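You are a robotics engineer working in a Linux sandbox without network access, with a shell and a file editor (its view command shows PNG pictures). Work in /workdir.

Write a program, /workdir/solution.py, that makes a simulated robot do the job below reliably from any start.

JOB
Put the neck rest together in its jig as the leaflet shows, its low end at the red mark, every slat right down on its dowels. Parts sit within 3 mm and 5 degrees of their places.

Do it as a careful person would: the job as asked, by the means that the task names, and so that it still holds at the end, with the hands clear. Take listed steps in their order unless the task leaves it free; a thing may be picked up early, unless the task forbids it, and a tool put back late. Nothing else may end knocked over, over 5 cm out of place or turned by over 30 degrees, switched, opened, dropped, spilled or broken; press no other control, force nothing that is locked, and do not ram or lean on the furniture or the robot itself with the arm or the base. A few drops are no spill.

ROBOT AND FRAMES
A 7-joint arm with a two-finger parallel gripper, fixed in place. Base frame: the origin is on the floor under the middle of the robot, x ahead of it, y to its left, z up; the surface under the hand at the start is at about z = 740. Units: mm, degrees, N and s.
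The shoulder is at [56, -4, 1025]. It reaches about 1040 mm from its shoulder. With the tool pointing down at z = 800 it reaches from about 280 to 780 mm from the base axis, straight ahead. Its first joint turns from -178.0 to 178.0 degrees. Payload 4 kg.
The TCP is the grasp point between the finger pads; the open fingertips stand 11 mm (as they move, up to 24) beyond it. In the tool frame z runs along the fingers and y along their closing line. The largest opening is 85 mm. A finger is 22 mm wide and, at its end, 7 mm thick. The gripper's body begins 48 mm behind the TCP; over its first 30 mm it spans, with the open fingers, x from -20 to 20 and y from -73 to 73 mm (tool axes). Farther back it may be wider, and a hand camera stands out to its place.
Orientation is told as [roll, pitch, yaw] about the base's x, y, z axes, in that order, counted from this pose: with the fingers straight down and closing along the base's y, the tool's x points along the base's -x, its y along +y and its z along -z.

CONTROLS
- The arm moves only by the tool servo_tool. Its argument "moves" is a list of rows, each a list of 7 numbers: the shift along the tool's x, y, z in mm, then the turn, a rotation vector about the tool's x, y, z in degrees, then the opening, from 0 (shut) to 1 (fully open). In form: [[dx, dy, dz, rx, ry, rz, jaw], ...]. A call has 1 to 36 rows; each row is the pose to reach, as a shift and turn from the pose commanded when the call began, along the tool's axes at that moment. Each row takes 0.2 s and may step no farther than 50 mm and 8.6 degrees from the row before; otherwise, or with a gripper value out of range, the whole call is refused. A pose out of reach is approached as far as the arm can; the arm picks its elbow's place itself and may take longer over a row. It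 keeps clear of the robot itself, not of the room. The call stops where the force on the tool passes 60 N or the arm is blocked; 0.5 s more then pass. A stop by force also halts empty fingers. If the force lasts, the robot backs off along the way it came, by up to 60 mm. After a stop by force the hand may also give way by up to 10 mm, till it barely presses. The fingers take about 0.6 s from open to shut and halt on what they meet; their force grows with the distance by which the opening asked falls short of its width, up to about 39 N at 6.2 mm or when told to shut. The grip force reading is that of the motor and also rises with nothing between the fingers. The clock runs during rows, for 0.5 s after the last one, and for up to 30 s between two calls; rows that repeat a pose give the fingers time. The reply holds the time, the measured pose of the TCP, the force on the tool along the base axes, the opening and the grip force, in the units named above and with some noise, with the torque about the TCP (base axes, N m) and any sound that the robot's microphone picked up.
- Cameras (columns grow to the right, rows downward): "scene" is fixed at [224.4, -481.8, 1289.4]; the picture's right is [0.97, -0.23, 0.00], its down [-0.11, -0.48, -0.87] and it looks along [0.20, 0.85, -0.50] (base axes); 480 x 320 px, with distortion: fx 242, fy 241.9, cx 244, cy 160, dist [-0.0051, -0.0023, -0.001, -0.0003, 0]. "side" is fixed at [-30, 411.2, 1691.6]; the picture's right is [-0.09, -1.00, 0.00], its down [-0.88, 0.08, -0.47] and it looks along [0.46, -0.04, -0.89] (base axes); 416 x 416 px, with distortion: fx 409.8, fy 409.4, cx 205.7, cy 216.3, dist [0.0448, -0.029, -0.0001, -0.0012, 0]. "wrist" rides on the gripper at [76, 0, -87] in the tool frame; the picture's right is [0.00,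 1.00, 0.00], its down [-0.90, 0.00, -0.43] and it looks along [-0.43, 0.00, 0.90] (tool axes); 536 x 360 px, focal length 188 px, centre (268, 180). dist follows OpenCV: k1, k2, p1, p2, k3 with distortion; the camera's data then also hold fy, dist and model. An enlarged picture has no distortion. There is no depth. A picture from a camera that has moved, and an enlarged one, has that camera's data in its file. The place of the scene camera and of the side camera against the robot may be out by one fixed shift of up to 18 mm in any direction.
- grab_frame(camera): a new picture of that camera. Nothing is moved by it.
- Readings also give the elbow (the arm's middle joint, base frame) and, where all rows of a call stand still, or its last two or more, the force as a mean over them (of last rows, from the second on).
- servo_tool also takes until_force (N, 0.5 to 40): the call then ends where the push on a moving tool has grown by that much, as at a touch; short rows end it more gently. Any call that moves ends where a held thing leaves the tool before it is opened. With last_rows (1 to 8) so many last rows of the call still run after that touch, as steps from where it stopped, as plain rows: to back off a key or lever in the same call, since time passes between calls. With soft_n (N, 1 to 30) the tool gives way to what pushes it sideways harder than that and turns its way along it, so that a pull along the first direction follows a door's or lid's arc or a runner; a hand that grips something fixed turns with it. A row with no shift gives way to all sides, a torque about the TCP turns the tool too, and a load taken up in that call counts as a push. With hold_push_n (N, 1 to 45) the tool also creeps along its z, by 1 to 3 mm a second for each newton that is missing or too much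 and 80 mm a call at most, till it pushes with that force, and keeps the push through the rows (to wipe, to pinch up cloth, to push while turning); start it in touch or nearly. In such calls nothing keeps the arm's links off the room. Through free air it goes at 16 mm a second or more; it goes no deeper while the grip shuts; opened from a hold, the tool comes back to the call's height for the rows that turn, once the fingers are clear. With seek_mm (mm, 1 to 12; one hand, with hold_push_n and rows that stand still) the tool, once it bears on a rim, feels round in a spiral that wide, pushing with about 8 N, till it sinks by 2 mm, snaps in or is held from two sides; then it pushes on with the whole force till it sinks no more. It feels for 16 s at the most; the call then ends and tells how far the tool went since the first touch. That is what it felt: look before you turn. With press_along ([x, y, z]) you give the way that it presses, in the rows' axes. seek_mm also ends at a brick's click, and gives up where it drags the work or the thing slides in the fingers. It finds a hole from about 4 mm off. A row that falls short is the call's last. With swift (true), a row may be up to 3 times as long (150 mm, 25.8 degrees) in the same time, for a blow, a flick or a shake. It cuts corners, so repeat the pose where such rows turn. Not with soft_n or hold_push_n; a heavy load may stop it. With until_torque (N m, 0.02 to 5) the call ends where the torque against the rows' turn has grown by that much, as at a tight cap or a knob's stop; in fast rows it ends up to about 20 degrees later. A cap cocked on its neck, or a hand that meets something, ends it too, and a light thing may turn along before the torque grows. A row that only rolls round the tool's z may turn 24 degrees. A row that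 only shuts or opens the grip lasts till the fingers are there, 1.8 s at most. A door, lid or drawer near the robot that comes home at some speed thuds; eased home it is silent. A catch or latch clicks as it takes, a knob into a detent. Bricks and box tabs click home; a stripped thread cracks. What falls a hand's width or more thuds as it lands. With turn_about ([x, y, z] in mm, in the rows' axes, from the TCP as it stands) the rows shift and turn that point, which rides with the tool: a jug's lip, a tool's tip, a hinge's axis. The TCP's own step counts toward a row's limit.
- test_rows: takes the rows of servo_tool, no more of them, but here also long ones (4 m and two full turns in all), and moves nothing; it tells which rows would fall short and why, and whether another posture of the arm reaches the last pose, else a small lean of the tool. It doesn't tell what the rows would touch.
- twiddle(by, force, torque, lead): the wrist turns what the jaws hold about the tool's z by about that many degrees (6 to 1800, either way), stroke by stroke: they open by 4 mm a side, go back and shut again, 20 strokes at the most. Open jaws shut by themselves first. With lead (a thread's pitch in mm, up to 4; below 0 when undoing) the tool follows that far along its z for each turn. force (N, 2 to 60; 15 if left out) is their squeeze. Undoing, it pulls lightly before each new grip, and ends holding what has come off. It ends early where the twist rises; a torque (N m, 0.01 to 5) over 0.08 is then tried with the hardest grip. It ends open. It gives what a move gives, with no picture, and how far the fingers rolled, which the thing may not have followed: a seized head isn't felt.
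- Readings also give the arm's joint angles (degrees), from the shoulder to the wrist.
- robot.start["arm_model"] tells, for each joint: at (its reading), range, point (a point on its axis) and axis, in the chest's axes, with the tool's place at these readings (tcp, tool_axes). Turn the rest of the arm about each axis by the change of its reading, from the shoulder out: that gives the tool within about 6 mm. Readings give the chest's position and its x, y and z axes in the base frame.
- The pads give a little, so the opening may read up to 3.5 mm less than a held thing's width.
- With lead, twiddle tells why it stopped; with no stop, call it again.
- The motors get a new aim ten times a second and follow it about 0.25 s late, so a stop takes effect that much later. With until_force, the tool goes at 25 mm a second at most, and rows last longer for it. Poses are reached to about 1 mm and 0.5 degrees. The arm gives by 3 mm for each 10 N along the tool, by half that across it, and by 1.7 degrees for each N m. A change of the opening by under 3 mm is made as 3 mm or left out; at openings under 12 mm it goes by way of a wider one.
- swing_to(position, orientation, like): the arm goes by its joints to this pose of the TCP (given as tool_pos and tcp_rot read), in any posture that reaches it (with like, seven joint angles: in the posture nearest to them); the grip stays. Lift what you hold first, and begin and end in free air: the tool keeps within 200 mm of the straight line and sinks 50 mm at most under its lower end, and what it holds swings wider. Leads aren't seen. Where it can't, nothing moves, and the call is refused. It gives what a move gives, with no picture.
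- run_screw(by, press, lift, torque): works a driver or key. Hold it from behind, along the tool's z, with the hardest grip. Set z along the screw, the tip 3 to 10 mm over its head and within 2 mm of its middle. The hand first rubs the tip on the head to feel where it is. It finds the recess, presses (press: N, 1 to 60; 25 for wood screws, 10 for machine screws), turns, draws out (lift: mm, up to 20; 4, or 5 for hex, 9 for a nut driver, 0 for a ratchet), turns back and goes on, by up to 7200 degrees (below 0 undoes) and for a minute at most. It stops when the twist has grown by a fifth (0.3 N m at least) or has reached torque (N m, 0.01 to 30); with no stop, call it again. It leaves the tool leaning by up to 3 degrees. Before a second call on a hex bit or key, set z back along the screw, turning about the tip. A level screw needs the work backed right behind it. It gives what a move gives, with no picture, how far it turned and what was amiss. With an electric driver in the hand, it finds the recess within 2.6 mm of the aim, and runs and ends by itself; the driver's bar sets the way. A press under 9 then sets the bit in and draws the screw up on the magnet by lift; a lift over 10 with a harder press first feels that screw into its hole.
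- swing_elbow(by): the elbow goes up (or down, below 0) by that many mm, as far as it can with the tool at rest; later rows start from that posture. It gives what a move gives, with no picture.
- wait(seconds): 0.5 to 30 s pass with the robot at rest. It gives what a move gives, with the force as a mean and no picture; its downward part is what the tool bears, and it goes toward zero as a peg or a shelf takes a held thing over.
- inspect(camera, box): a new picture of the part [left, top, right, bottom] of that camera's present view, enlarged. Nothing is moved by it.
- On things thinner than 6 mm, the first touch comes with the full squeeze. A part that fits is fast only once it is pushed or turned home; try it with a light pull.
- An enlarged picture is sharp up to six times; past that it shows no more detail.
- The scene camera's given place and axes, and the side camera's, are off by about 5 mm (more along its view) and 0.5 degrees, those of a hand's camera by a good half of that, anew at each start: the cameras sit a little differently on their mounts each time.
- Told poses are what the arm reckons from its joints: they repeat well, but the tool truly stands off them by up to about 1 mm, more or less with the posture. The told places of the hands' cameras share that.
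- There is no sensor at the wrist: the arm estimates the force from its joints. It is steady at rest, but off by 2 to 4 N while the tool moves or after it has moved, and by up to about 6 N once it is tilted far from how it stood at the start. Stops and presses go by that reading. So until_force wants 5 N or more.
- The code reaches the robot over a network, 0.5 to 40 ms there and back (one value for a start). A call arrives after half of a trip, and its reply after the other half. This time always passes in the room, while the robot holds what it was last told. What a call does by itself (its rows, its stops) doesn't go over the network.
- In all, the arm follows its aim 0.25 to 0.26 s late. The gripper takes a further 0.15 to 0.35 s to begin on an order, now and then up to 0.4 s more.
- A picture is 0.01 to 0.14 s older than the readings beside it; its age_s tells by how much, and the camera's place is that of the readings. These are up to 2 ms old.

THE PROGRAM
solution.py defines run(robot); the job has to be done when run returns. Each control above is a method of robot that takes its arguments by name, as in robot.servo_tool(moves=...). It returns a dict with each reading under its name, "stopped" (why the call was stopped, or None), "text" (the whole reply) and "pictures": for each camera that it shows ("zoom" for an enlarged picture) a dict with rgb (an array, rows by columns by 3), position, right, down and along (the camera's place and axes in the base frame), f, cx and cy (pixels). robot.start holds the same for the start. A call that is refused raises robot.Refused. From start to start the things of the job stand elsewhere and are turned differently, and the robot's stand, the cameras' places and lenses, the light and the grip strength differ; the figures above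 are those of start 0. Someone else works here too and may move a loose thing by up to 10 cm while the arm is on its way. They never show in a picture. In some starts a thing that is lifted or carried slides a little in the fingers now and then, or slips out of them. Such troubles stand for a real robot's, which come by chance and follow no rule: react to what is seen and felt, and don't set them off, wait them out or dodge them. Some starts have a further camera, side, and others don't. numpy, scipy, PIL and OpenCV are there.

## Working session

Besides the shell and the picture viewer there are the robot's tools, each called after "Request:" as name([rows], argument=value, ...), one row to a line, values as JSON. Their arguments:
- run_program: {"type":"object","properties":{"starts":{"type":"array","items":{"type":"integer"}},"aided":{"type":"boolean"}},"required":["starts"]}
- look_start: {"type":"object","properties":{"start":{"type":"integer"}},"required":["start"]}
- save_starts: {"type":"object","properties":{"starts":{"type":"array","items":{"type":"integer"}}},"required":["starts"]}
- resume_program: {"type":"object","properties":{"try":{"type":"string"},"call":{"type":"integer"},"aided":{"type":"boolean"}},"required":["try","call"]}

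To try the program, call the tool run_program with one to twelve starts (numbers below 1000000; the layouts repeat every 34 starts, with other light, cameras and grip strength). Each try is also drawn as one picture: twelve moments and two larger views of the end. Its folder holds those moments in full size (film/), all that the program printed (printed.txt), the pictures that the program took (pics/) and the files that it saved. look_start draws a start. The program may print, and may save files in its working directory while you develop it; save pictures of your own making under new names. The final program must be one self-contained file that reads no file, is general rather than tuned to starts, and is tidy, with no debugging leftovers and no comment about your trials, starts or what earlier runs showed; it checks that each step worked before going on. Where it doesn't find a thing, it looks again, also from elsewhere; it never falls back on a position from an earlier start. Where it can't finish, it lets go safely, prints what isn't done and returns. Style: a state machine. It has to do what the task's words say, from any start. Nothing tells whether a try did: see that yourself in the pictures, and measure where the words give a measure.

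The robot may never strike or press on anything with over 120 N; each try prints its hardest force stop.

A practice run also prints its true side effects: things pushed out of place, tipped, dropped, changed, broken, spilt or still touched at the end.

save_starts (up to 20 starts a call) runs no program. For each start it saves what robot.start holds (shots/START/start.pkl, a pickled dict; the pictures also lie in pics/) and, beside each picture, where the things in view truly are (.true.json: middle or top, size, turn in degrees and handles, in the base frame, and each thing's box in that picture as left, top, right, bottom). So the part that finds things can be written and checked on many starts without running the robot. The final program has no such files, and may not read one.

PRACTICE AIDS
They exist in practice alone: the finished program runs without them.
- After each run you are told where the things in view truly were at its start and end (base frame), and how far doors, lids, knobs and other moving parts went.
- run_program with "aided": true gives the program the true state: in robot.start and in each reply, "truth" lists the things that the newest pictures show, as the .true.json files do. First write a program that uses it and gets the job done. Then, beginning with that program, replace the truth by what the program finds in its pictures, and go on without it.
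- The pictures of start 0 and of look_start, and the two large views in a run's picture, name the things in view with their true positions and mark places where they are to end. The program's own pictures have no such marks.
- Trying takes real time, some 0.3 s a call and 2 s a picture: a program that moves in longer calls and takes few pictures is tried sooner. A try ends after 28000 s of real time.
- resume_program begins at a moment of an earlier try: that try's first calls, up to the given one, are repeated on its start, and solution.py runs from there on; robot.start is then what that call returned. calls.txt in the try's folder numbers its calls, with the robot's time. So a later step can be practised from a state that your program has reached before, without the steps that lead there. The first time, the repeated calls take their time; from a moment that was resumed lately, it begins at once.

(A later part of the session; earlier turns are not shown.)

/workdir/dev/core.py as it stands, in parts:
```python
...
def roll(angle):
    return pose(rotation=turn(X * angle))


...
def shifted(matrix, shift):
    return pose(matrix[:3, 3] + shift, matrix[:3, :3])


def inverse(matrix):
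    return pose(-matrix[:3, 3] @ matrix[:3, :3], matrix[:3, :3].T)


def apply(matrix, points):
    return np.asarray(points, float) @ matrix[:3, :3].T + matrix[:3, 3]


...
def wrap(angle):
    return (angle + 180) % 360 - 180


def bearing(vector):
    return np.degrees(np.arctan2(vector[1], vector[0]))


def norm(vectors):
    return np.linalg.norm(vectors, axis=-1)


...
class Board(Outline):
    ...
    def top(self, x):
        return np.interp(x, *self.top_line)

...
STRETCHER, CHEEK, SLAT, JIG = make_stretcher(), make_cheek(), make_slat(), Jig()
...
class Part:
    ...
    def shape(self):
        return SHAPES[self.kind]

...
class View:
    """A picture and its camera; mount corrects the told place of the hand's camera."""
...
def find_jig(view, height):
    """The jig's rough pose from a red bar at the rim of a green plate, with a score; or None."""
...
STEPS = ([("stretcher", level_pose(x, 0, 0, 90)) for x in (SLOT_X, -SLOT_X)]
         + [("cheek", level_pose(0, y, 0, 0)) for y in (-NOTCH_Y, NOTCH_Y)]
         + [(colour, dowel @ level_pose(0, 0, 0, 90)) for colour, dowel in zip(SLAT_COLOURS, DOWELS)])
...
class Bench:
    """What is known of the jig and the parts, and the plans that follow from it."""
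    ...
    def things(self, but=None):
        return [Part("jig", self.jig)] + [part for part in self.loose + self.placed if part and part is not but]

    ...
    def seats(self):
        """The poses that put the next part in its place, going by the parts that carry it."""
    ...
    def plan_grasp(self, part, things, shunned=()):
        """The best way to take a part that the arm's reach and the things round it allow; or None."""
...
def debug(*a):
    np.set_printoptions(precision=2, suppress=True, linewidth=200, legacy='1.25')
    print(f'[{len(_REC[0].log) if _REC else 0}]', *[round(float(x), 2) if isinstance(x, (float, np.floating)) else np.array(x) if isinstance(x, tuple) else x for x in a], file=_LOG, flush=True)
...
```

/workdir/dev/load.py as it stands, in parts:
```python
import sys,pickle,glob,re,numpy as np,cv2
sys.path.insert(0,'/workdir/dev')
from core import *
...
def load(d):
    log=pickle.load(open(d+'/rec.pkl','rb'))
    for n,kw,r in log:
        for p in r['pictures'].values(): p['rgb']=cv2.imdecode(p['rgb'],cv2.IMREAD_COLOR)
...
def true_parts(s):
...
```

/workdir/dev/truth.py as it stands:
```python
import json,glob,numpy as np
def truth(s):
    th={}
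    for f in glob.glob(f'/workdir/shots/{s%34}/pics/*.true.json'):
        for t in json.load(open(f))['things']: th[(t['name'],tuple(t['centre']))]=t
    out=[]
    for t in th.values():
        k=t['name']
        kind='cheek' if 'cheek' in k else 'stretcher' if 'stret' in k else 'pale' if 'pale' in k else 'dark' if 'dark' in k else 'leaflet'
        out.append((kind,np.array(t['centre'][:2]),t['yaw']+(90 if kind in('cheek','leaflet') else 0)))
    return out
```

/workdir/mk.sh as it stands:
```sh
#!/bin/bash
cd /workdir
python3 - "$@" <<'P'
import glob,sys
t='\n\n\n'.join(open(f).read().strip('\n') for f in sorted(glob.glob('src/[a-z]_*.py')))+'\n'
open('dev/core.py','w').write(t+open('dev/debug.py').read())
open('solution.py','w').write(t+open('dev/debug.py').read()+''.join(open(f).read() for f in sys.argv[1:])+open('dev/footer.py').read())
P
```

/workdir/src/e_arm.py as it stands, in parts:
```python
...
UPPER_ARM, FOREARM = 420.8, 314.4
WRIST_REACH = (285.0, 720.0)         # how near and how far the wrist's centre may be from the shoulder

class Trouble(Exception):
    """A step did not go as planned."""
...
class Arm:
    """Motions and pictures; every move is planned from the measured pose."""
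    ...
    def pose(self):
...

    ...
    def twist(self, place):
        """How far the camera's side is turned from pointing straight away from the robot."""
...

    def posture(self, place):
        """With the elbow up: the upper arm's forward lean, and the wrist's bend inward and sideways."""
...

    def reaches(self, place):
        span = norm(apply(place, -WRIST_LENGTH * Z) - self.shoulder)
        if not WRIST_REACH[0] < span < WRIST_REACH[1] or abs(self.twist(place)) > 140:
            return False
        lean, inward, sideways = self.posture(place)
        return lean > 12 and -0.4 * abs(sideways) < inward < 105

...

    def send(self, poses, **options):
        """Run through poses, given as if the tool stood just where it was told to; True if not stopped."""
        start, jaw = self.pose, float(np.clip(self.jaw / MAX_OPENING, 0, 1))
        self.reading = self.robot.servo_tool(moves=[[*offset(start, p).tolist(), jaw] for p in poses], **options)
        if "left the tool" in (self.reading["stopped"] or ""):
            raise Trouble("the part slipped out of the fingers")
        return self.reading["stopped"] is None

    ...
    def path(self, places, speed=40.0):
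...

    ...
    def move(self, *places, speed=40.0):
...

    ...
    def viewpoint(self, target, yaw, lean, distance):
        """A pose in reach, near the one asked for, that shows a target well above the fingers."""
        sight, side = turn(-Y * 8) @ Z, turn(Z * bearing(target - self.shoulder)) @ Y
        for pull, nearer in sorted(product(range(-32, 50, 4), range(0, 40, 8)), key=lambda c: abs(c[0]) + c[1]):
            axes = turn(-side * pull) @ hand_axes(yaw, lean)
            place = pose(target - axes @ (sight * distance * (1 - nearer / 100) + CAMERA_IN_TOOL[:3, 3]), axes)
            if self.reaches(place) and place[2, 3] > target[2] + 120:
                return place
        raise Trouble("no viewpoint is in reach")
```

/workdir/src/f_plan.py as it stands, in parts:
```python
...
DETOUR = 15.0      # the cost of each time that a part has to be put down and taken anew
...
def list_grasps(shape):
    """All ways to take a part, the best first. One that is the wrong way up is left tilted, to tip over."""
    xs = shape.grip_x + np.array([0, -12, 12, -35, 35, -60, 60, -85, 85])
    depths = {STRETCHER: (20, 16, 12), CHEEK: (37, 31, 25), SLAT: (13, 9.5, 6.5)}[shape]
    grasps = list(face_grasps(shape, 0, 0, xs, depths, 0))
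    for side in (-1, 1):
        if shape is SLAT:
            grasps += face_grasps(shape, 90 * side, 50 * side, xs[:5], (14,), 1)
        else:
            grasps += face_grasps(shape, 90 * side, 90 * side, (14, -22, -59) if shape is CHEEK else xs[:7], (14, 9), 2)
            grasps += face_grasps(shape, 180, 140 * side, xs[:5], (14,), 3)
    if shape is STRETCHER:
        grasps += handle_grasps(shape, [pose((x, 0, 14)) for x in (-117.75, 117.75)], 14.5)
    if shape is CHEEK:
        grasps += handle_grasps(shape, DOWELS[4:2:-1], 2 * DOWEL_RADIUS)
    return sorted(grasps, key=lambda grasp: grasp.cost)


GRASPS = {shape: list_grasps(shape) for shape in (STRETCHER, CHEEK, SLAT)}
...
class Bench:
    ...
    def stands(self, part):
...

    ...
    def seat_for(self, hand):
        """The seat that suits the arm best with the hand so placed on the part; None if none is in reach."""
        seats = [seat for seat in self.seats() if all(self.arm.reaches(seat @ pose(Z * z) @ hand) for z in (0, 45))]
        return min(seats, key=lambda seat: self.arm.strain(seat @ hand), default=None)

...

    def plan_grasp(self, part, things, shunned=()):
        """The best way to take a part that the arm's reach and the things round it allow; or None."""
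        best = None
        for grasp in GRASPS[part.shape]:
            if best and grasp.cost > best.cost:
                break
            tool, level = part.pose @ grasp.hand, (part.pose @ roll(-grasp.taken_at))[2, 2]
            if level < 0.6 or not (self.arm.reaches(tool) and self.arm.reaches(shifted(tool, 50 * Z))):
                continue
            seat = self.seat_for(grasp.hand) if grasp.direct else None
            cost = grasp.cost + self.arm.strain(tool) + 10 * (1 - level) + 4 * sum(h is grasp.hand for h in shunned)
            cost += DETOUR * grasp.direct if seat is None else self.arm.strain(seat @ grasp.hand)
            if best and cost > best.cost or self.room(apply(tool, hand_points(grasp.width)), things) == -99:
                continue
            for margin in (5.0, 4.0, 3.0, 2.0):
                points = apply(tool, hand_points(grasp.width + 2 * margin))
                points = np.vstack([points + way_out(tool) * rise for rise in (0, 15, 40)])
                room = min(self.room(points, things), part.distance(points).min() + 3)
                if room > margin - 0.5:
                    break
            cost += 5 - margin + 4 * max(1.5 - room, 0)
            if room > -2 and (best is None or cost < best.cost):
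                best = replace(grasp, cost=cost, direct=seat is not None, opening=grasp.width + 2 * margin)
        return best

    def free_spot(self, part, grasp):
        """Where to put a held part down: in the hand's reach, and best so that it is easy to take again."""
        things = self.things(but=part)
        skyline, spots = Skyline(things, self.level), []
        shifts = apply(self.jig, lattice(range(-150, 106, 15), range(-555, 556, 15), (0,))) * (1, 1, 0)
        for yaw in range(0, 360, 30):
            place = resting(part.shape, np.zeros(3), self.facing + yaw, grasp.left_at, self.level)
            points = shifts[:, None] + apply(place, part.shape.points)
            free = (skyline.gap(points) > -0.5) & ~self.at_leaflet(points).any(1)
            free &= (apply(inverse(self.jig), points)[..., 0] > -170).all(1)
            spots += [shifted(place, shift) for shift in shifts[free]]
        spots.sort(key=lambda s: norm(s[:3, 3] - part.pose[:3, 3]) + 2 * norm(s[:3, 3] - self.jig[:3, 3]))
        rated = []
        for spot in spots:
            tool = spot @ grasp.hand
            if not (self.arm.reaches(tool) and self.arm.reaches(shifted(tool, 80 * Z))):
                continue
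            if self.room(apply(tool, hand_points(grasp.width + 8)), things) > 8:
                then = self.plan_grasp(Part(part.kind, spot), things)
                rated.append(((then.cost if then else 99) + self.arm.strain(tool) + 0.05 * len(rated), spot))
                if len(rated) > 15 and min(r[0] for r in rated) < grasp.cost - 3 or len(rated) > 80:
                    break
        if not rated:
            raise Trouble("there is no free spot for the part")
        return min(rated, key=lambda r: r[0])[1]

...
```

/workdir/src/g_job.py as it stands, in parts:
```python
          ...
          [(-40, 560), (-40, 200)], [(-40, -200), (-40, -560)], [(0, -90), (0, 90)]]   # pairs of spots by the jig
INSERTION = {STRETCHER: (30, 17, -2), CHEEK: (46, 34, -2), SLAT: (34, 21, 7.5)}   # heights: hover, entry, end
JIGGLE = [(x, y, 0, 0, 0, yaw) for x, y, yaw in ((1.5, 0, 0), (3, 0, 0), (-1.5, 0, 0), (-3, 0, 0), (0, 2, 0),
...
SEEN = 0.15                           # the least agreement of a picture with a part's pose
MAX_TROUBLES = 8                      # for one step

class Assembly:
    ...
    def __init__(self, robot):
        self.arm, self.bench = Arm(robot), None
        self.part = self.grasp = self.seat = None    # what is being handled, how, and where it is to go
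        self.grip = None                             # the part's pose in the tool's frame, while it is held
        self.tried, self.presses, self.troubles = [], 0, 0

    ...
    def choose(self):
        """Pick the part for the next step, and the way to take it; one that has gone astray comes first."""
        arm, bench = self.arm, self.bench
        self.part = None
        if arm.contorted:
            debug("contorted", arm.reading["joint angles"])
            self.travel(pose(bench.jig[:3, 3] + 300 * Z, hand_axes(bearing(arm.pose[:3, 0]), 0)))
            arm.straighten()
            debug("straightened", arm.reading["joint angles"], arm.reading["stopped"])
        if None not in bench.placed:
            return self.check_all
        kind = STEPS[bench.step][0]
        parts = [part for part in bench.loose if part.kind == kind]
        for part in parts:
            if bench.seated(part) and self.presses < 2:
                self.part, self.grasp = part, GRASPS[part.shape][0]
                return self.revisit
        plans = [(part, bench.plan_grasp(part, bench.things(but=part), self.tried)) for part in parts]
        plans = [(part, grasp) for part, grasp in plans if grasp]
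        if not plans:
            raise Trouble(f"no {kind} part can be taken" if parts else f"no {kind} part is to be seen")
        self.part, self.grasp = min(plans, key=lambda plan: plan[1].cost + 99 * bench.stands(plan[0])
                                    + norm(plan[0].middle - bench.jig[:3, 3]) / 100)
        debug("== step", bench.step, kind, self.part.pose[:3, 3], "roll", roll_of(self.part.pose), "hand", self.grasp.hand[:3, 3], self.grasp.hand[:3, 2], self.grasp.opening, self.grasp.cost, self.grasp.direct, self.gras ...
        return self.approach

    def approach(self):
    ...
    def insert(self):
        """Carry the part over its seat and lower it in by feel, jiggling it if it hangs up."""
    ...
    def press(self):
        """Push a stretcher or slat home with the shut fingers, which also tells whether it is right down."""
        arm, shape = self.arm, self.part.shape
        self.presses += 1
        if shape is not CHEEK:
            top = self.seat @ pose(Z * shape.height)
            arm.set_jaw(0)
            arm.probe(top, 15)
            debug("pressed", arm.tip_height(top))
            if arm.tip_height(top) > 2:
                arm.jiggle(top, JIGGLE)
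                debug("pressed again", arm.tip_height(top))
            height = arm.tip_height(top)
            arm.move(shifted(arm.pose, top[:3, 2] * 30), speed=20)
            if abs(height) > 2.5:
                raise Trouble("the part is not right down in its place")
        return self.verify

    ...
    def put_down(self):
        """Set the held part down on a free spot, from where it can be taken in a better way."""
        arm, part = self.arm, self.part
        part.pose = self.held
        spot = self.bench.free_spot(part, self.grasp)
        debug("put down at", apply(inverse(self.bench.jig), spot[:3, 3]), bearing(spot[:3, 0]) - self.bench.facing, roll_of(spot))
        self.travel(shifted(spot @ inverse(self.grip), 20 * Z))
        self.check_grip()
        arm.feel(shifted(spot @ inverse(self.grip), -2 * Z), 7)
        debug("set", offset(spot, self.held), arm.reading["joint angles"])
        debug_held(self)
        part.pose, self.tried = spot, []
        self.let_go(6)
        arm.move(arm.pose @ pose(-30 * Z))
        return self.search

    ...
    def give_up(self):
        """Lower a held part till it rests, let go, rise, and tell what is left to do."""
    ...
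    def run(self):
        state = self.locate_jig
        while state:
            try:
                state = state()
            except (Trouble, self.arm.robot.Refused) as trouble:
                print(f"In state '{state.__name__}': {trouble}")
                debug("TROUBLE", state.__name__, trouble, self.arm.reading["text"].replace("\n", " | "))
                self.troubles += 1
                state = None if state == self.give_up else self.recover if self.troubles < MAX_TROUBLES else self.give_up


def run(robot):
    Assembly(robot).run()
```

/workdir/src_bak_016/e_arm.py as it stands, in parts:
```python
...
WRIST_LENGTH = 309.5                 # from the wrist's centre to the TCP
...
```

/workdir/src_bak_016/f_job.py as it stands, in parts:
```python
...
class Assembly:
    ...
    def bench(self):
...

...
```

```bash
cd /workdir && cat > dev/plan_one.py <<'P'
from load import *
class R: pass
for s in map(int,sys.argv[1:]):
    r=R(); r.start=pickle.load(open(f'/workdir/shots/{s}/start.pkl','rb'))
    arm=Arm(r)
    f=[find_jig(View(p,opening=85 if n=='wrist' else None),752.) for n,p in r.start['pictures'].items()]
    jig=max(filter(None,f),key=lambda f:f[1])[0]
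    b=Bench(arm,jig); b.loose=true_parts(s)
    print(s,sorted([(round(apply(inverse(jig),p.pose[:3,3])[1]),round(apply(inverse(jig),p.pose[:3,3])[0]),p.kind,round(wrap(2*(bearing(p.pose[:3,0])-b.facing))/2)) for p in b.loose]))
    while None in b.placed:
        kind=STEPS[b.step][0]
        plans=[(p,b.plan_grasp(p,b.things(but=p))) for p in b.loose if p.kind==kind]
        print('  ',b.step,[(round(apply(inverse(jig),p.pose[:3,3])[1]),g and round(g.cost,1)) for p,g in plans])
        ok=[p for p in plans if p[1]]
        part=min(ok,key=lambda p:p[1].cost+norm(p[0].middle-jig[:3,3])/100)[0] if ok else plans[0][0]
        part.pose=b.seats()[0]; b.loose.remove(part); b.placed[b.step]=part
P
python3 dev/plan_one.py 2 25 32 26 16 6 17
```

```text
2 [(-446, -37, 'pale', 10), (-356, 36, 'dark', -9), (-283, -54, 'pale', -3), (-232, -17, 'pale', -1), (-165, -46, 'pale', -10), (200, 24, 'stretcher', 4), (246, -8, 'stretcher', -1), (298, 72, 'pale', 4), (361, 7, 'dark', -1), (407, 7, 'cheek', 0), (498, 5, 'cheek', -17)]
   0 [(200, np.float64(3.3)), (246, np.float64(3.1))]
   1 [(246, np.float64(3.1))]
   2 [(407, np.float64(1.6)), (498, np.float64(2.0))]
   3 [(498, np.float64(2.6))]
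   4 [(-165, np.float64(9.9)), (-232, np.float64(3.6)), (-283, np.float64(3.3)), (298, np.float64(1.8)), (-446, np.float64(2.4))]
   5 [(-356, np.float64(2.0)), (361, np.float64(2.1))]
   6 [(-165, np.float64(10.1)), (-232, np.float64(3.7)), (-283, np.float64(3.3)), (-446, np.float64(2.5))]
   7 [(-165, np.float64(21.9)), (-283, np.float64(2.4)), (-446, np.float64(2.5))]
   8 [(-165, np.float64(31.0)), (-446, np.float64(2.5))]
   9 [(361, np.float64(2.1))]
   10 [(-165, None)]
25 [(-458, -3, 'pale', 18), (-363, 0, 'dark', -1), (-291, 7, 'pale', 0), (-237, -11, 'pale', -2), (-172, 31, 'pale', -6), (197, -61, 'stretcher', -5), (243, -14, 'stretcher', 0), (286, 22, 'pale', 2), (354, 19, 'dark', 0), (412, 24, 'cheek', -2), (476, -2, 'cheek', -9)]
   0 [(197, np.float64(4.7)), (243, np.float64(6.5))]
   1 [(243, np.float64(6.5))]
   2 [(412, np.float64(4.4)), (476, np.float64(2.8))]
   3 [(412, np.float64(2.3))]
   4 [(-172, np.float64(7.9)), (-237, np.float64(2.7)), (-291, np.float64(2.0)), (286, np.float64(3.7)), (-458, np.float64(2.5))]
   5 [(-363, np.float64(2.1)), (354, np.float64(2.4))]
   6 [(-172, np.float64(8.1)), (-237, np.float64(2.9)), (286, np.float64(4.0)), (-458, np.float64(2.8))]
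   7 [(-172, np.float64(8.4)), (286, np.float64(4.3)), (-458, np.float64(2.9))]
   8 [(-172, np.float64(14.1)), (-458, np.float64(2.7))]
   9 [(354, np.float64(2.4))]
   10 [(-172, None)]
32 [(-433, 103, 'pale', 8), (-364, 41, 'dark', 4), (-306, 19, 'pale', 3), (-224, -26, 'pale', 2), (-163, -7, 'pale', 1), (191, -48, 'stretcher', 3), (225, -48, 'stretcher', 2), (298, -22, 'pale', 1), (351, -32, 'dark', 3), (402, -1, 'cheek', 6), (473, -36, 'cheek', 10)]
   0 [(191, np.float64(6.3)), (225, np.float64(6.4))]
   1 [(225, np.float64(3.3))]
   2 [(402, np.float64(0.7)), (473, np.float64(0.7))]
   3 [(473, np.float64(0.6))]
   4 [(-163, np.float64(11.3)), (-224, np.float64(1.9)), (-306, np.float64(2.0)), (298, np.float64(1.9)), (-433, np.float64(3.6))]
   5 [(-364, np.float64(2.1)), (351, np.float64(2.0))]
   6 [(-163, np.float64(11.4)), (-306, np.float64(2.1)), (298, np.float64(1.9)), (-433, np.float64(3.7))]
   7 [(-163, np.float64(22.6)), (-306, np.float64(2.1)), (-433, np.float64(3.8))]
   8 [(-163, None), (-433, np.float64(3.8))]
   9 [(-364, np.float64(2.2))]
   10 [(-163, None)]
26 [(-442, -34, 'pale', -3), (-380, 63, 'dark', -4), (-288, 12, 'pale', -1), (-224, 58, 'pale', 0), (-156, 8, 'pale', 1), (186, -55, 'stretcher', -1), (252, 9, 'stretcher', 5), (307, -31, 'pale', 0), (363, -18, 'dark', 0), (415, 14, 'cheek', -1), (488, 9, 'cheek', -2)]
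   0 [(186, np.float64(3.7)), (252, np.float64(3.0))]
   1 [(186, np.float64(3.6))]
   2 [(415, np.float64(0.8)), (488, np.float64(1.0))]
   3 [(488, np.float64(1.3))]
   4 [(-156, None), (-224, np.float64(1.8)), (-288, np.float64(1.9)), (307, np.float64(3.1)), (-442, np.float64(2.0))]
   5 [(-380, np.float64(1.9)), (363, np.float64(2.4))]
   6 [(-156, None), (-288, np.float64(2.0)), (307, np.float64(3.7)), (-442, np.float64(2.1))]
   7 [(-156, None), (307, np.float64(3.7)), (-442, np.float64(2.7))]
   8 [(-156, None), (-442, np.float64(2.2))]
   9 [(363, np.float64(2.5))]
   10 [(-156, None)]
16 [(-442, -34, 'pale', 0), (-385, 26, 'dark', -1), (-319, -23, 'pale', 3), (-259, 24, 'pale', 0), (-187, -30, 'pale', -8), (187, 15, 'stretcher', -6), (242, -47, 'pale', 2), (312, 87, 'dark', 5), (388, 30, 'cheek', 4), (451, -20, 'cheek', 0), (531, 29, 'stretcher', -16)]
   0 [(187, np.float64(2.0)), (531, np.float64(6.9))]
   1 [(531, np.float64(6.8))]
   2 [(388, np.float64(2.8)), (451, np.float64(2.5))]
   3 [(451, np.float64(1.9))]
   4 [(-187, np.float64(4.3)), (-259, np.float64(3.2)), (-319, np.float64(2.5)), (242, np.float64(2.6)), (-442, np.float64(2.1))]
   5 [(-385, np.float64(2.0)), (312, np.float64(1.9))]
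   6 [(-187, np.float64(4.6)), (-259, np.float64(3.3)), (-319, np.float64(2.6)), (-442, np.float64(2.2))]
   7 [(-187, np.float64(8.9)), (-259, np.float64(3.3)), (-442, np.float64(2.2))]
   8 [(-187, np.float64(23.6)), (-442, np.float64(2.2))]
   9 [(-385, np.float64(2.0))]
   10 [(-187, np.float64(23.5))]
6 [(-452, 95, 'pale', 4), (-356, 51, 'dark', 1), (-300, 36, 'pale', 5), (-246, 22, 'pale', 5), (-176, -12, 'pale', 8), (181, 85, 'stretcher', -3), (251, 12, 'stretcher', 3), (296, 14, 'pale', 1), (344, -20, 'dark', 3), (389, -44, 'cheek', 2), (449, 49, 'cheek', 8)]
   0 [(181, np.float64(1.6)), (251, np.float64(1.6))]
   1 [(251, np.float64(1.6))]
   2 [(389, np.float64(0.7)), (449, np.float64(4.1))]
   3 [(449, np.float64(0.4))]
   4 [(-176, np.float64(1.9)), (-246, np.float64(1.9)), (-300, np.float64(2.0)), (296, np.float64(3.7)), (-452, np.float64(6.5))]
   5 [(-356, np.float64(2.0)), (344, np.float64(3.8))]
   6 [(-246, np.float64(2.0)), (-300, np.float64(2.1)), (296, np.float64(3.8)), (-452, np.float64(6.7))]
   7 [(-300, np.float64(2.1)), (296, np.float64(3.8)), (-452, np.float64(6.8))]
   8 [(296, np.float64(3.8)), (-452, np.float64(6.8))]
   9 [(344, np.float64(1.8))]
   10 [(-452, np.float64(20.1))]
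17 [(-444, 83, 'pale', 1), (-369, -42, 'dark', -2), (-301, 8, 'pale', 2), (-249, 13, 'pale', -1), (-189, -45, 'pale', 5), (179, 60, 'stretcher', -1), (228, 113, 'stretcher', -7), (287, -11, 'pale', 0), (343, 25, 'dark', 3), (395, 4, 'cheek', -1), (475, 85, 'cheek', -18)]
   0 [(179, np.float64(1.7)), (228, np.float64(1.9))]
   1 [(228, np.float64(1.9))]
   2 [(395, np.float64(0.7)), (475, np.float64(15.4))]
   3 [(475, np.float64(20.3))]
   4 [(-189, np.float64(1.9)), (-249, np.float64(2.9)), (-301, np.float64(2.0)), (287, np.float64(1.9)), (-444, np.float64(3.5))]
   5 [(-369, np.float64(2.1)), (343, np.float64(2.0))]
   6 [(-249, np.float64(3.0)), (-301, np.float64(2.1)), (287, np.float64(2.0)), (-444, np.float64(3.6))]
   7 [(-249, np.float64(3.0)), (-301, np.float64(2.1)), (-444, np.float64(3.7))]
   8 [(-249, np.float64(2.0)), (-444, np.float64(3.7))]
   9 [(-369, np.float64(2.1))]
   10 [(-444, np.float64(17.0))]
```

```bash
cd /workdir && cat > dev/ed.py <<'P'
def sub(f,a,b,cnt=1):
    f='/workdir/src/'+f
    t=open(f).read(); assert a in t,(f,a); open(f,'w').write(t.replace(a,b,cnt))
def between(f,a,b,new):
    f='/workdir/src/'+f
    t=open(f).read(); i=t.index(a); j=t.index(b,i); open(f,'w').write(t[:i]+new+t[j:])
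P
python3 - <<'P'
import sys; sys.path.insert(0,'/workdir/dev')
from ed import *
sub('e_arm.py','WRIST_REACH = (285.0, 720.0) ','WRIST_REACH = (285.0, 729.0) ')
between('e_arm.py','    def reaches(','    def send(','''    def span(self, place):
        return norm(apply(place, -WRIST_LENGTH * Z) - self.shoulder)

    def reaches(self, place, spare=0.0):
        if not WRIST_REACH[0] < self.span(place) < WRIST_REACH[1] - spare or abs(self.twist(place)) > 140:
            return False
        lean, inward, sideways = self.posture(place)
        return lean > 12 and -0.4 * abs(sideways) < inward < 105

    def strain(self, place):
        """A cost for poses that turn the last joint far, or nearly stretch the wrist or the arm straight."""
        return (abs(self.twist(place)) / 60 + max(22 - norm(self.posture(place)[1:]), 0) / 4
                + max(self.span(place) - 700, 0) / 5)

''')
sub('e_arm.py','if self.reaches(place) and place[2, 3]','if self.reaches(place, spare=25) and place[2, 3]')
sub('f_plan.py','''    xs = shape.grip_x + np.array([0, -12, 12, -35, 35, -60, 60, -85, 85])
''','''    xs = shape.grip_x + np.array([0, -12, 12, -35, 35, -60, 60, -80, 80] + [-120, 120] * (shape is SLAT))
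''')
sub('f_plan.py','for z in (0, 45))]','for z in (0, 32))]')
between('f_plan.py','    def plan_grasp(','            if best and cost > best.cost or','''    def plan_grasp(self, part, things, shunned=()):
        """The best way to take a part that the arm's reach and the things round it allow; or None."""
        best, due = None, part.kind == STEPS[self.step][0]
        for grasp in GRASPS[part.shape]:
            if best and grasp.cost > best.cost:
                break
            tool, level = part.pose @ grasp.hand, (part.pose @ roll(-grasp.taken_at))[2, 2]
            if level < 0.6 or not (self.arm.reaches(tool) and self.arm.reaches(shifted(tool, 50 * Z))):
                continue
            seat = self.seat_for(grasp.hand) if grasp.direct and due else None
            cost = grasp.cost + self.arm.strain(tool) + 10 * (1 - level) + 4 * sum(h is grasp.hand for h in shunned)
            cost += DETOUR * (grasp.direct and due) if seat is None else self.arm.strain(seat @ grasp.hand)
''')
sub('f_plan.py','''    def free_spot(self, part, grasp):
        """Where to put a held part down: in the hand's reach, and best so that it is easy to take again."""
        things = self.things(but=part)
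''','''    def hemmed_in(self):
        """A slat so near the jig that the cheeks would keep the hand from it, with a grasp for now; or None."""
        cheeks = [Part(kind, self.jig @ place) for kind, place in STEPS if kind == "cheek"]
        for part in self.loose:
            if part.shape is SLAT and abs(apply(inverse(self.jig), part.middle)[1]) < 210:
                now, later = (self.plan_grasp(part, self.things(but=part) + more) for more in ([], cheeks))
                if now and (later is None or later.cost > now.cost + 4):
                    return part, now
        return None

    def free_spot(self, part, grasp):
        """Where to put a held part down: in the hand's reach, and best so that it is easy to take again."""
        things = self.things(but=part)
        if part.kind != STEPS[self.step][0]:
            things += [Part(kind, self.jig @ place @ pose(Z * 0)) for kind, place in STEPS]
''')
sub('f_plan.py','self.jig @ place @ pose(Z * 0))','self.jig @ place)')
sub('f_plan.py','''                if len(rated) > 15 and min(r[0] for r in rated) < grasp.cost - 3 or len(rated) > 80:''',
'''                if len(rated) > 15 and min(r[0] for r in rated) < max(grasp.cost - 3, 8) or len(rated) > 80:''')
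j='g_job.py'
sub(j,'SLAT: (34, 21, 7.5)','SLAT: (30, 21, 7.5)')
sub(j,'''MAX_TROUBLES = 8                      # for one step''','''MAX_SETBACKS = 12                     # troubles and detours in one step''')
t=open('/workdir/src/'+j).read().replace('self.troubles','self.setbacks'); open('/workdir/src/'+j,'w').write(t)
between(j,'''        plans = [(part, bench.plan_grasp(part''','''        debug("== step"''','''        plans = [(part, bench.plan_grasp(part, bench.things(but=part), self.tried)) for part in parts]
        plans = [(part, grasp) for part, grasp in plans if grasp]
        if not plans:
            raise Trouble(f"no {kind} part can be taken" if parts else f"no {kind} part is to be seen")
        self.part, self.grasp = min(plans, key=lambda plan: plan[1].cost + 99 * bench.stands(plan[0])
                                    + min(norm(plan[0].middle - bench.jig[:3, 3]), 260) / 8)
        if kind == "cheek" and bench.stands(self.part) and self.setbacks < 4:
            self.part, self.grasp = bench.hemmed_in() or (self.part, self.grasp)
''')
sub(j,'''        part.pose, self.tried = spot, []
''','''        part.pose, self.tried, self.setbacks = spot, [], self.setbacks + 1
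''')
sub(j,'arm.move(shifted(arm.pose, top[:3, 2] * 30), speed=20)','arm.move(shifted(arm.pose, top[:3, 2] * 16), speed=12)')
between(j,'''        state = self.locate_jig
        while''','def run(robot)','''        state = self.locate_jig
        while state:
            last_try = self.setbacks > MAX_SETBACKS
            try:
                state = self.give_up() if last_try else state()
            except (Trouble, self.arm.robot.Refused) as trouble:
                print(f"In state '{state.__name__}': {trouble}")
                debug("TROUBLE", state.__name__, trouble, self.arm.reading["text"].replace("\\n", " | "))
                self.setbacks += 1
                state = None if last_try else self.recover


''')
P
./mk.sh; python3 - <<'P'
t=open('/workdir/dev/plan_all.py').read()
t=t.replace('''        plans=[(p,b''','''        if kind=='cheek' and (h:=b.hemmed_in()):
            sp=b.free_spot(*h); out.append('room'+str(apply(inverse(jig),h[0].middle)[1].round())+str(apply(inverse(jig),sp[:3,3])[:2].round())+f'{wrap(bearing(sp[:3,0])-b.facing):.0f}'); h[0].pose=sp; continue
        plans=[(p,b''').replace("norm(p[0].middle-jig[:3,3])/100","min(norm(p[0].middle-jig[:3,3]),260)/8")
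open('/workdir/dev/plan_all.py','w').write(t)
P
python3 dev/plan_all.py
```

```text
0 533 12 18/1 10/3 18/1 18/2 18/2 18/2 18/2 18/2 18/2 18/2 25/4 0.3s
1 499 -26 18/5 18/2 18/3 48/34* [ 13. 180.]True 2/4 18/3 10/4 18/3 18/3 10/3 2/5 1.8s
2 490 4 10/3 18/3 18/2 18/3 10/10 18/2 18/4 18/2 18/2 18/2 18/2 3.0s
3 536 5 18/3 10/3 18/1 18/1 18/2 18/2 18/4 18/2 18/3 18/3 18/2 0.6s
4 526 -2 18/2 18/2 18/1 18/1 18/2 18/4 18/3 18/2 18/2 18/2 18/2 0.6s
5 437 20 2/6 2/4 18/1 10/2 18/3 18/3 18/4 18/3 18/6 10/4 18/6 0.9s
6 589 8 18/2 18/2 18/1 18/0 18/2 18/2 18/2 18/2 18/4 18/2 48/13 0.8s
7 412 0 10/4 10/4 10/2 10/3 10/5 18/2 18/2 18/4 18/6 18/2 18/4 2.4s
8 426 9 10/7 2/5 10/2 10/2 18/4 18/2 18/2 18/3 18/5 10/4 25/8 1.0s
9 538 -6 18/2 18/2 18/2 25/5 18/3 18/2 18/2 18/2 18/3 18/2 18/2 1.0s
10 443 19 2/5 2/5 18/1 10/2 18/2 18/3 18/3 18/6 18/3 2/5 2/5 1.9s
11 579 10 18/2 18/2 18/1 18/0 18/3 18/2 18/2 18/5 18/2 18/2 40/7 1.5s
12 488 7 18/3 18/3 18/1 10/3 18/3 18/2 18/2 18/2 18/2 18/2 18/3 0.4s
13 536 -2 10/3 18/2 18/1 48/27* [ 58. 405.]True 10/6 18/2 18/2 18/2 18/2 18/2 18/2 2.0s
14 424 15 2/6 10/7 18/3 10/3 18/3 18/3 18/3 18/3 18/3 18/2 10/3 1.6s
15 421 11 2/9 2/5 18/2 10/2 18/3 18/2 18/2 18/3 18/3 18/7 10/5 2.1s
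16 479 -7 18/2 32/9 10/2 18/2 10/4 18/2 18/3 18/2 18/3 18/2 18/3 0.5s
17 581 2 18/2 18/2 18/1 32/15 18/2 18/2 18/3 18/2 18/2 18/2 25/7 0.4s
18 441 21 2/5 2/5 18/1 10/2 18/5 18/3 18/3 18/3 18/3 10/4 2/5 1.7s
19 483 8 10/3 10/3 18/1 10/3 18/3 18/2 18/2 18/2 18/3 18/2 25/4 0.5s
20 478 -2 18/3 18/3 10/2 18/2 10/3 18/2 18/2 18/2 18/5 18/2 18/2 1.0s
21 576 5 18/2 18/2 18/1 18/2 18/4 18/2 18/2 18/2 18/2 18/2 18/3 0.6s
22 483 0 10/4 18/3 18/2 18/2 10/4 18/2 18/3 18/2 18/2 18/2 18/2 0.4s
23 477 6 10/3 10/4 18/2 10/2 10/3 18/2 18/2 18/2 18/2 18/2 10/3 0.5s
24 483 9 10/3 10/3 18/1 10/2 18/3 18/2 18/2 18/2 18/2 18/3 18/2 0.4s
25 429 9 18/5 10/6 10/3 10/2 18/8 18/2 18/3 18/2 18/3 18/2 10/3 2.8s
26 545 15 10/4 10/3 18/1 18/1 18/2 18/2 18/2 18/3 10/4 18/3 NONE 20.3s
27 596 -9 18/3 18/2 25/4 32/7 18/3 18/2 18/3 18/2 18/2 18/2 18/5 0.3s
28 479 -6 18/3 18/2 10/2 18/2 10/3 18/2 18/2 18/2 18/3 18/2 10/3 0.5s
29 485 0 18/3 18/3 18/2 18/2 10/3 18/2 18/3 18/2 18/3 18/4 18/2 0.7s
30 482 2 18/2 18/2 18/2 18/2 18/2 18/2 18/2 18/3 18/5 18/2 18/2 3.0s
31 579 5 18/3 18/3 18/1 18/1 18/2 18/2 18/2 18/2 18/2 18/2 18/4 0.3s
32 546 4 10/6 10/3 18/1 18/1 18/2 18/2 18/11 18/2 18/2 18/2 32/5 5.8s
33 428 12 2/5 2/7 18/2 10/3 18/3 18/2 18/3 18/3 18/3 10/4 18/3 0.7s
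```

```bash
cd /workdir && python3 -c "
import json,glob
for f in glob.glob('shots/26/pics/*.true.json'):
    d=json.load(open(f)); print(f,{k:(v if k!='things' else [(t['name'],t['centre'],t['yaw']) for t in v]) for k,v in d.items()})
" | cut -c1-1200; cat dev/cal3.py | head -20
```

```text
shots/26/pics/000_wrist.true.json {'time_s': 0.0, 'things': [('notched stretcher', [352.0, 374.0, 754.0], 45.0), ('notched stretcher', [349.0, 466.0, 754.0], 51.0), ('dowelled cheek', [236.0, 583.0, 793.0], -45.0), ('dowelled cheek', [180.0, 630.0, 793.0], -46.0), ('pale drilled slat', [642.0, 182.0, 747.0], 47.0), ('dark drilled slat', [842.0, 66.0, 747.0], 42.0), ('pale drilled slat', [726.0, 171.0, 747.0], 46.0), ('pale drilled slat', [740.0, 93.0, 747.0], 45.0), ('pale drilled slat', [282.0, 475.0, 747.0], 46.0), ('dark drilled slat', [251.0, 524.0, 747.0], 46.0), ('pale drilled slat', [819.0, -47.0, 747.0], 43.0)]}
shots/26/pics/000_side.true.json {'time_s': 0.0, 'things': [('notched stretcher', [352.0, 374.0, 754.0], 45.0), ('notched stretcher', [349.0, 466.0, 754.0], 51.0), ('dowelled cheek', [236.0, 583.0, 793.0], -45.0), ('dowelled cheek', [180.0, 630.0, 793.0], -46.0), ('pale drilled slat', [642.0, 182.0, 747.0], 47.0), ('dark drilled slat', [842.0, 66.0, 747.0], 42.0), ('pale drilled slat', [726.0, 171.0, 747.0], 46.0), ('pale drilled slat', [740.0, 93.0, 747.0], 45.0), ('pale drilled slat', [282.0, 475.0, 747.0], 46.0), ('dark drilled slat', [251.0, 524.0, 747.0], 46.0), ('pale drilled slat', [819.0, -47.0, 747.0], 43.0)]}
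shots/26/pics/000_scene.true.json {'time_s': 0.0, 'things': [('notched stretcher', [352.0, 374.0, 754.0], 45.0), ('notched stretcher', [349.0, 466.0, 754.0], 51.0), ('dowelled cheek', [236.0, 583.0, 793.0], -45.0), ('dowelled cheek', [180.0, 630.0, 793.0], -46.0), ('pale drilled slat', [642.0, 182.0, 747.0], 47.0), ('dark drilled slat', [842.0, 66.0, 747.0], 42.0), ('pale drilled slat', [726.0, 171.0, 747.0], 46.0), ('pale drilled slat', [740.0, 93.0, 747.0], 45.0), ('pale drilled slat', [282.0, 475.0, 747.0], 46.0), ('dark drilled slat', [251.0, 524.0, 747.0], 46.0), ('pale drilled slat', [819.0, -47.0, 747.0], 43.0)]}
from load import *
import time
def calib2(views, jig, rot, slack):
    n=len(views)
    spread = np.r_[3,3,4,rot,rot,rot,50,50,50,0,0,20.0, np.tile(slack,n)]
    delta = np.zeros(len(spread))
    def arrange(values):
        for k,view in enumerate(views):
            view.mount = nudge(values[:6]+values[12+6*k:18+6*k])
        return jig @ nudge(values[6:12])
    for reach in (10.0, 7.0, 5.0, 3.5, 2.5, 1.8, 1.5, 1.5):
        edges = [Edges(view, JIG, arrange(delta), 1.5 * reach) for view in views]
        gaps, weights = np.hstack([e.nearest(reach) for e in edges])
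        s = np.array([np.hstack([e.motion(arrange(delta + 0.01 * axis)) for e in edges]) for axis in np.eye(len(spread))[:12]]).T / 0.01
        own=np.repeat(np.arange(n),[e.count for e in edges])
        slopes=np.hstack([s]+[s[:,:6]*(own==k)[:,None] for k in range(n)])
        delta += robust_step(slopes, gaps, weights/4, reach, spread, delta)
    return arrange(delta), nudge(delta[:6]), delta[12:].reshape(-1,6).std(0)
for d in sorted(glob.glob('runs/010*')+glob.glob('runs/015*')):
    s=int(d.split('start')[1]); P=pics(load(d))[:8]
```

Request:
run_program(starts=[26,1], aided=true)

```text
start 26: the program crashed; ended at 625 s after 304 calls; force stops 0; side effects: none; picture: runs/017_start26/film.png
truly, at the start (base frame, mm): notched stretcher middle [352.0, 374.0, 754.0], turned 45.0 degrees; notched stretcher middle [349.0, 466.0, 754.0], turned 51.0 degrees; dowelled cheek middle [236.0, 583.0, 793.0], turned -45.0 degrees; dowelled cheek middle [180.0, 630.0, 793.0], turned -46.0 degrees; pale drilled slat middle [642.0, 182.0, 747.0], turned 47.0 degrees; dark drilled slat middle [842.0, 66.0, 747.0], turned 42.0 degrees; pale drilled slat middle [726.0, 171.0, 747.0], turned 46.0 degrees; pale drilled slat middle [740.0, 93.0, 747.0], turned 45.0 degrees; pale drilled slat middle [282.0, 475.0, 747.0], turned 46.0 degrees; dark drilled slat middle [251.0, 524.0, 747.0], turned 46.0 degrees; pale drilled slat middle [819.0, -47.0, 747.0], turned 43.0 degrees
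truly, at the end (base frame, mm): notched stretcher middle [563.0, 350.0, 766.0], turned -45.0 degrees; notched stretcher middle [464.0, 251.0, 766.0], turned -45.0 degrees; dowelled cheek middle [584.0, 230.0, 805.0], turned -45.0 degrees; dowelled cheek middle [443.0, 372.0, 805.0], turned -45.0 degrees; pale drilled slat middle [431.0, 219.0, 793.0], turned -45.0 degrees; dark drilled slat middle [566.0, 353.0, 847.0], turned -45.0 degrees; pale drilled slat middle [486.0, 273.0, 807.0], turned -45.0 degrees; pale drilled slat middle [512.0, 299.0, 820.0], turned -45.0 degrees; pale drilled slat middle [595.0, 382.0, 851.0], turned -45.0 degrees; dark drilled slat middle [459.0, 246.0, 798.0], turned -45.0 degrees; pale drilled slat middle [538.0, 325.0, 835.0], turned -45.0 degrees
In state 'check_all': a slat has left its place
Traceback (most recent call last):
  File "solution.py", line 1570, in run
    _run(rec)
    ~~~~^^^^^
  File "solution.py", line 1535, in run
    Assembly(robot).run()
    ~~~~~~~~~~~~~~~~~~~^^
  File "solution.py", line 1526, in run
    state = self.give_up() if last_try else state()
                                            ~~~~~^^
  File "solution.py", line 1318, in survey
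    self.rediscover(views, kind, apply(bench.jig, (*np.mean(spots, 0), 0)))
    ~~~~~~~~~~~~~~~^^^^^^^^^^^^^^^^^^^^^^^^^^^^^^^^^^^^^^^^^^^^^^^^^^^^^^^^
  File "solution.py", line 1248, in rediscover
    found = find_parts(views, [kind], bench.level, known) + [find_astray(views, kind, near, bench.level, known)]
                                                             ~~~~~~~~~~~^^^^^^^^^^^^^^^^^^^^^^^^^^^^^^^^^^^^^^^
  File "solution.py", line 732, in find_astray
    debug("astray", kind, place is not None and (place[:3, 3], bearing(place[:3, 0]), place[2, :3]), np.array([c[0] for c in best]))
    ~~~~~^^^^^^^^^^^^^^^^^^^^^^^^^^^^^^^^^^^^^^^^^^^^^^^^^^^^^^^^^^^^^^^^^^^^^^^^^^^^^^^^^^^^^^^^^^^^^^^^^^^^^^^^^^^^^^^^^^^^^^^^^^^
  File "solution.py", line 1539, in debug
    print(f'[{len(_REC[0].log) if _REC else 0}]', *[round(float(x), 2) if isinstance(x, (float, np.floating)) else np.array(x) if isinstance(x, tuple) else x for x in a], file=_LOG, flush=True)
                                                                                                                   ~~~~~~~~^^^
ValueError: setting an array element with a sequence. The requested array has an inhomogeneous shape after 1 dimensions. The detected shape was (3,) + inhomogeneous part.

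start 1: the program ran to its end; ended at 545 s after 290 calls; force stops 0; side effects: none; picture: runs/017_start1/film.png
truly, at the start (base frame, mm): notched stretcher middle [475.0, 372.0, 754.0], turned 1.0 degrees; notched stretcher middle [552.0, 406.0, 754.0], turned 0.0 degrees; dowelled cheek middle [493.0, 592.0, 793.0], turned -94.0 degrees; dowelled cheek middle [597.0, 666.0, 793.0], turned -92.0 degrees; pale drilled slat middle [516.0, 18.0, 747.0], turned -4.0 degrees; dark drilled slat middle [520.0, -167.0, 747.0], turned 0.0 degrees; pale drilled slat middle [553.0, -45.0, 747.0], turned 2.0 degrees; pale drilled slat middle [480.0, -105.0, 747.0], turned 2.0 degrees; pale drilled slat middle [509.0, 486.0, 747.0], turned 0.0 degrees; dark drilled slat middle [520.0, 541.0, 747.0], turned 0.0 degrees; pale drilled slat middle [650.0, -272.0, 747.0], turned 21.0 degrees
truly, at the end (base frame, mm): notched stretcher middle [595.0, 200.0, 766.0], turned 90.0 degrees; notched stretcher middle [455.0, 200.0, 766.0], turned 90.0 degrees; dowelled cheek middle [525.0, 100.0, 805.0], turned -90.0 degrees; dowelled cheek middle [525.0, 300.0, 805.0], turned -90.0 degrees; pale drilled slat middle [409.0, 200.0, 793.0], turned 90.0 degrees; dark drilled slat middle [600.0, 200.0, 847.0], turned 90.0 degrees; pale drilled slat middle [486.0, 200.0, 807.0], turned -90.0 degrees; pale drilled slat middle [641.0, 200.0, 851.0], turned 90.0 degrees; pale drilled slat middle [560.0, 200.0, 835.0], turned -90.0 degrees; dark drilled slat middle [448.0, 200.0, 798.0], turned 90.0 degrees; pale drilled slat middle [523.0, 200.0, 820.0], turned -90.0 degrees
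```

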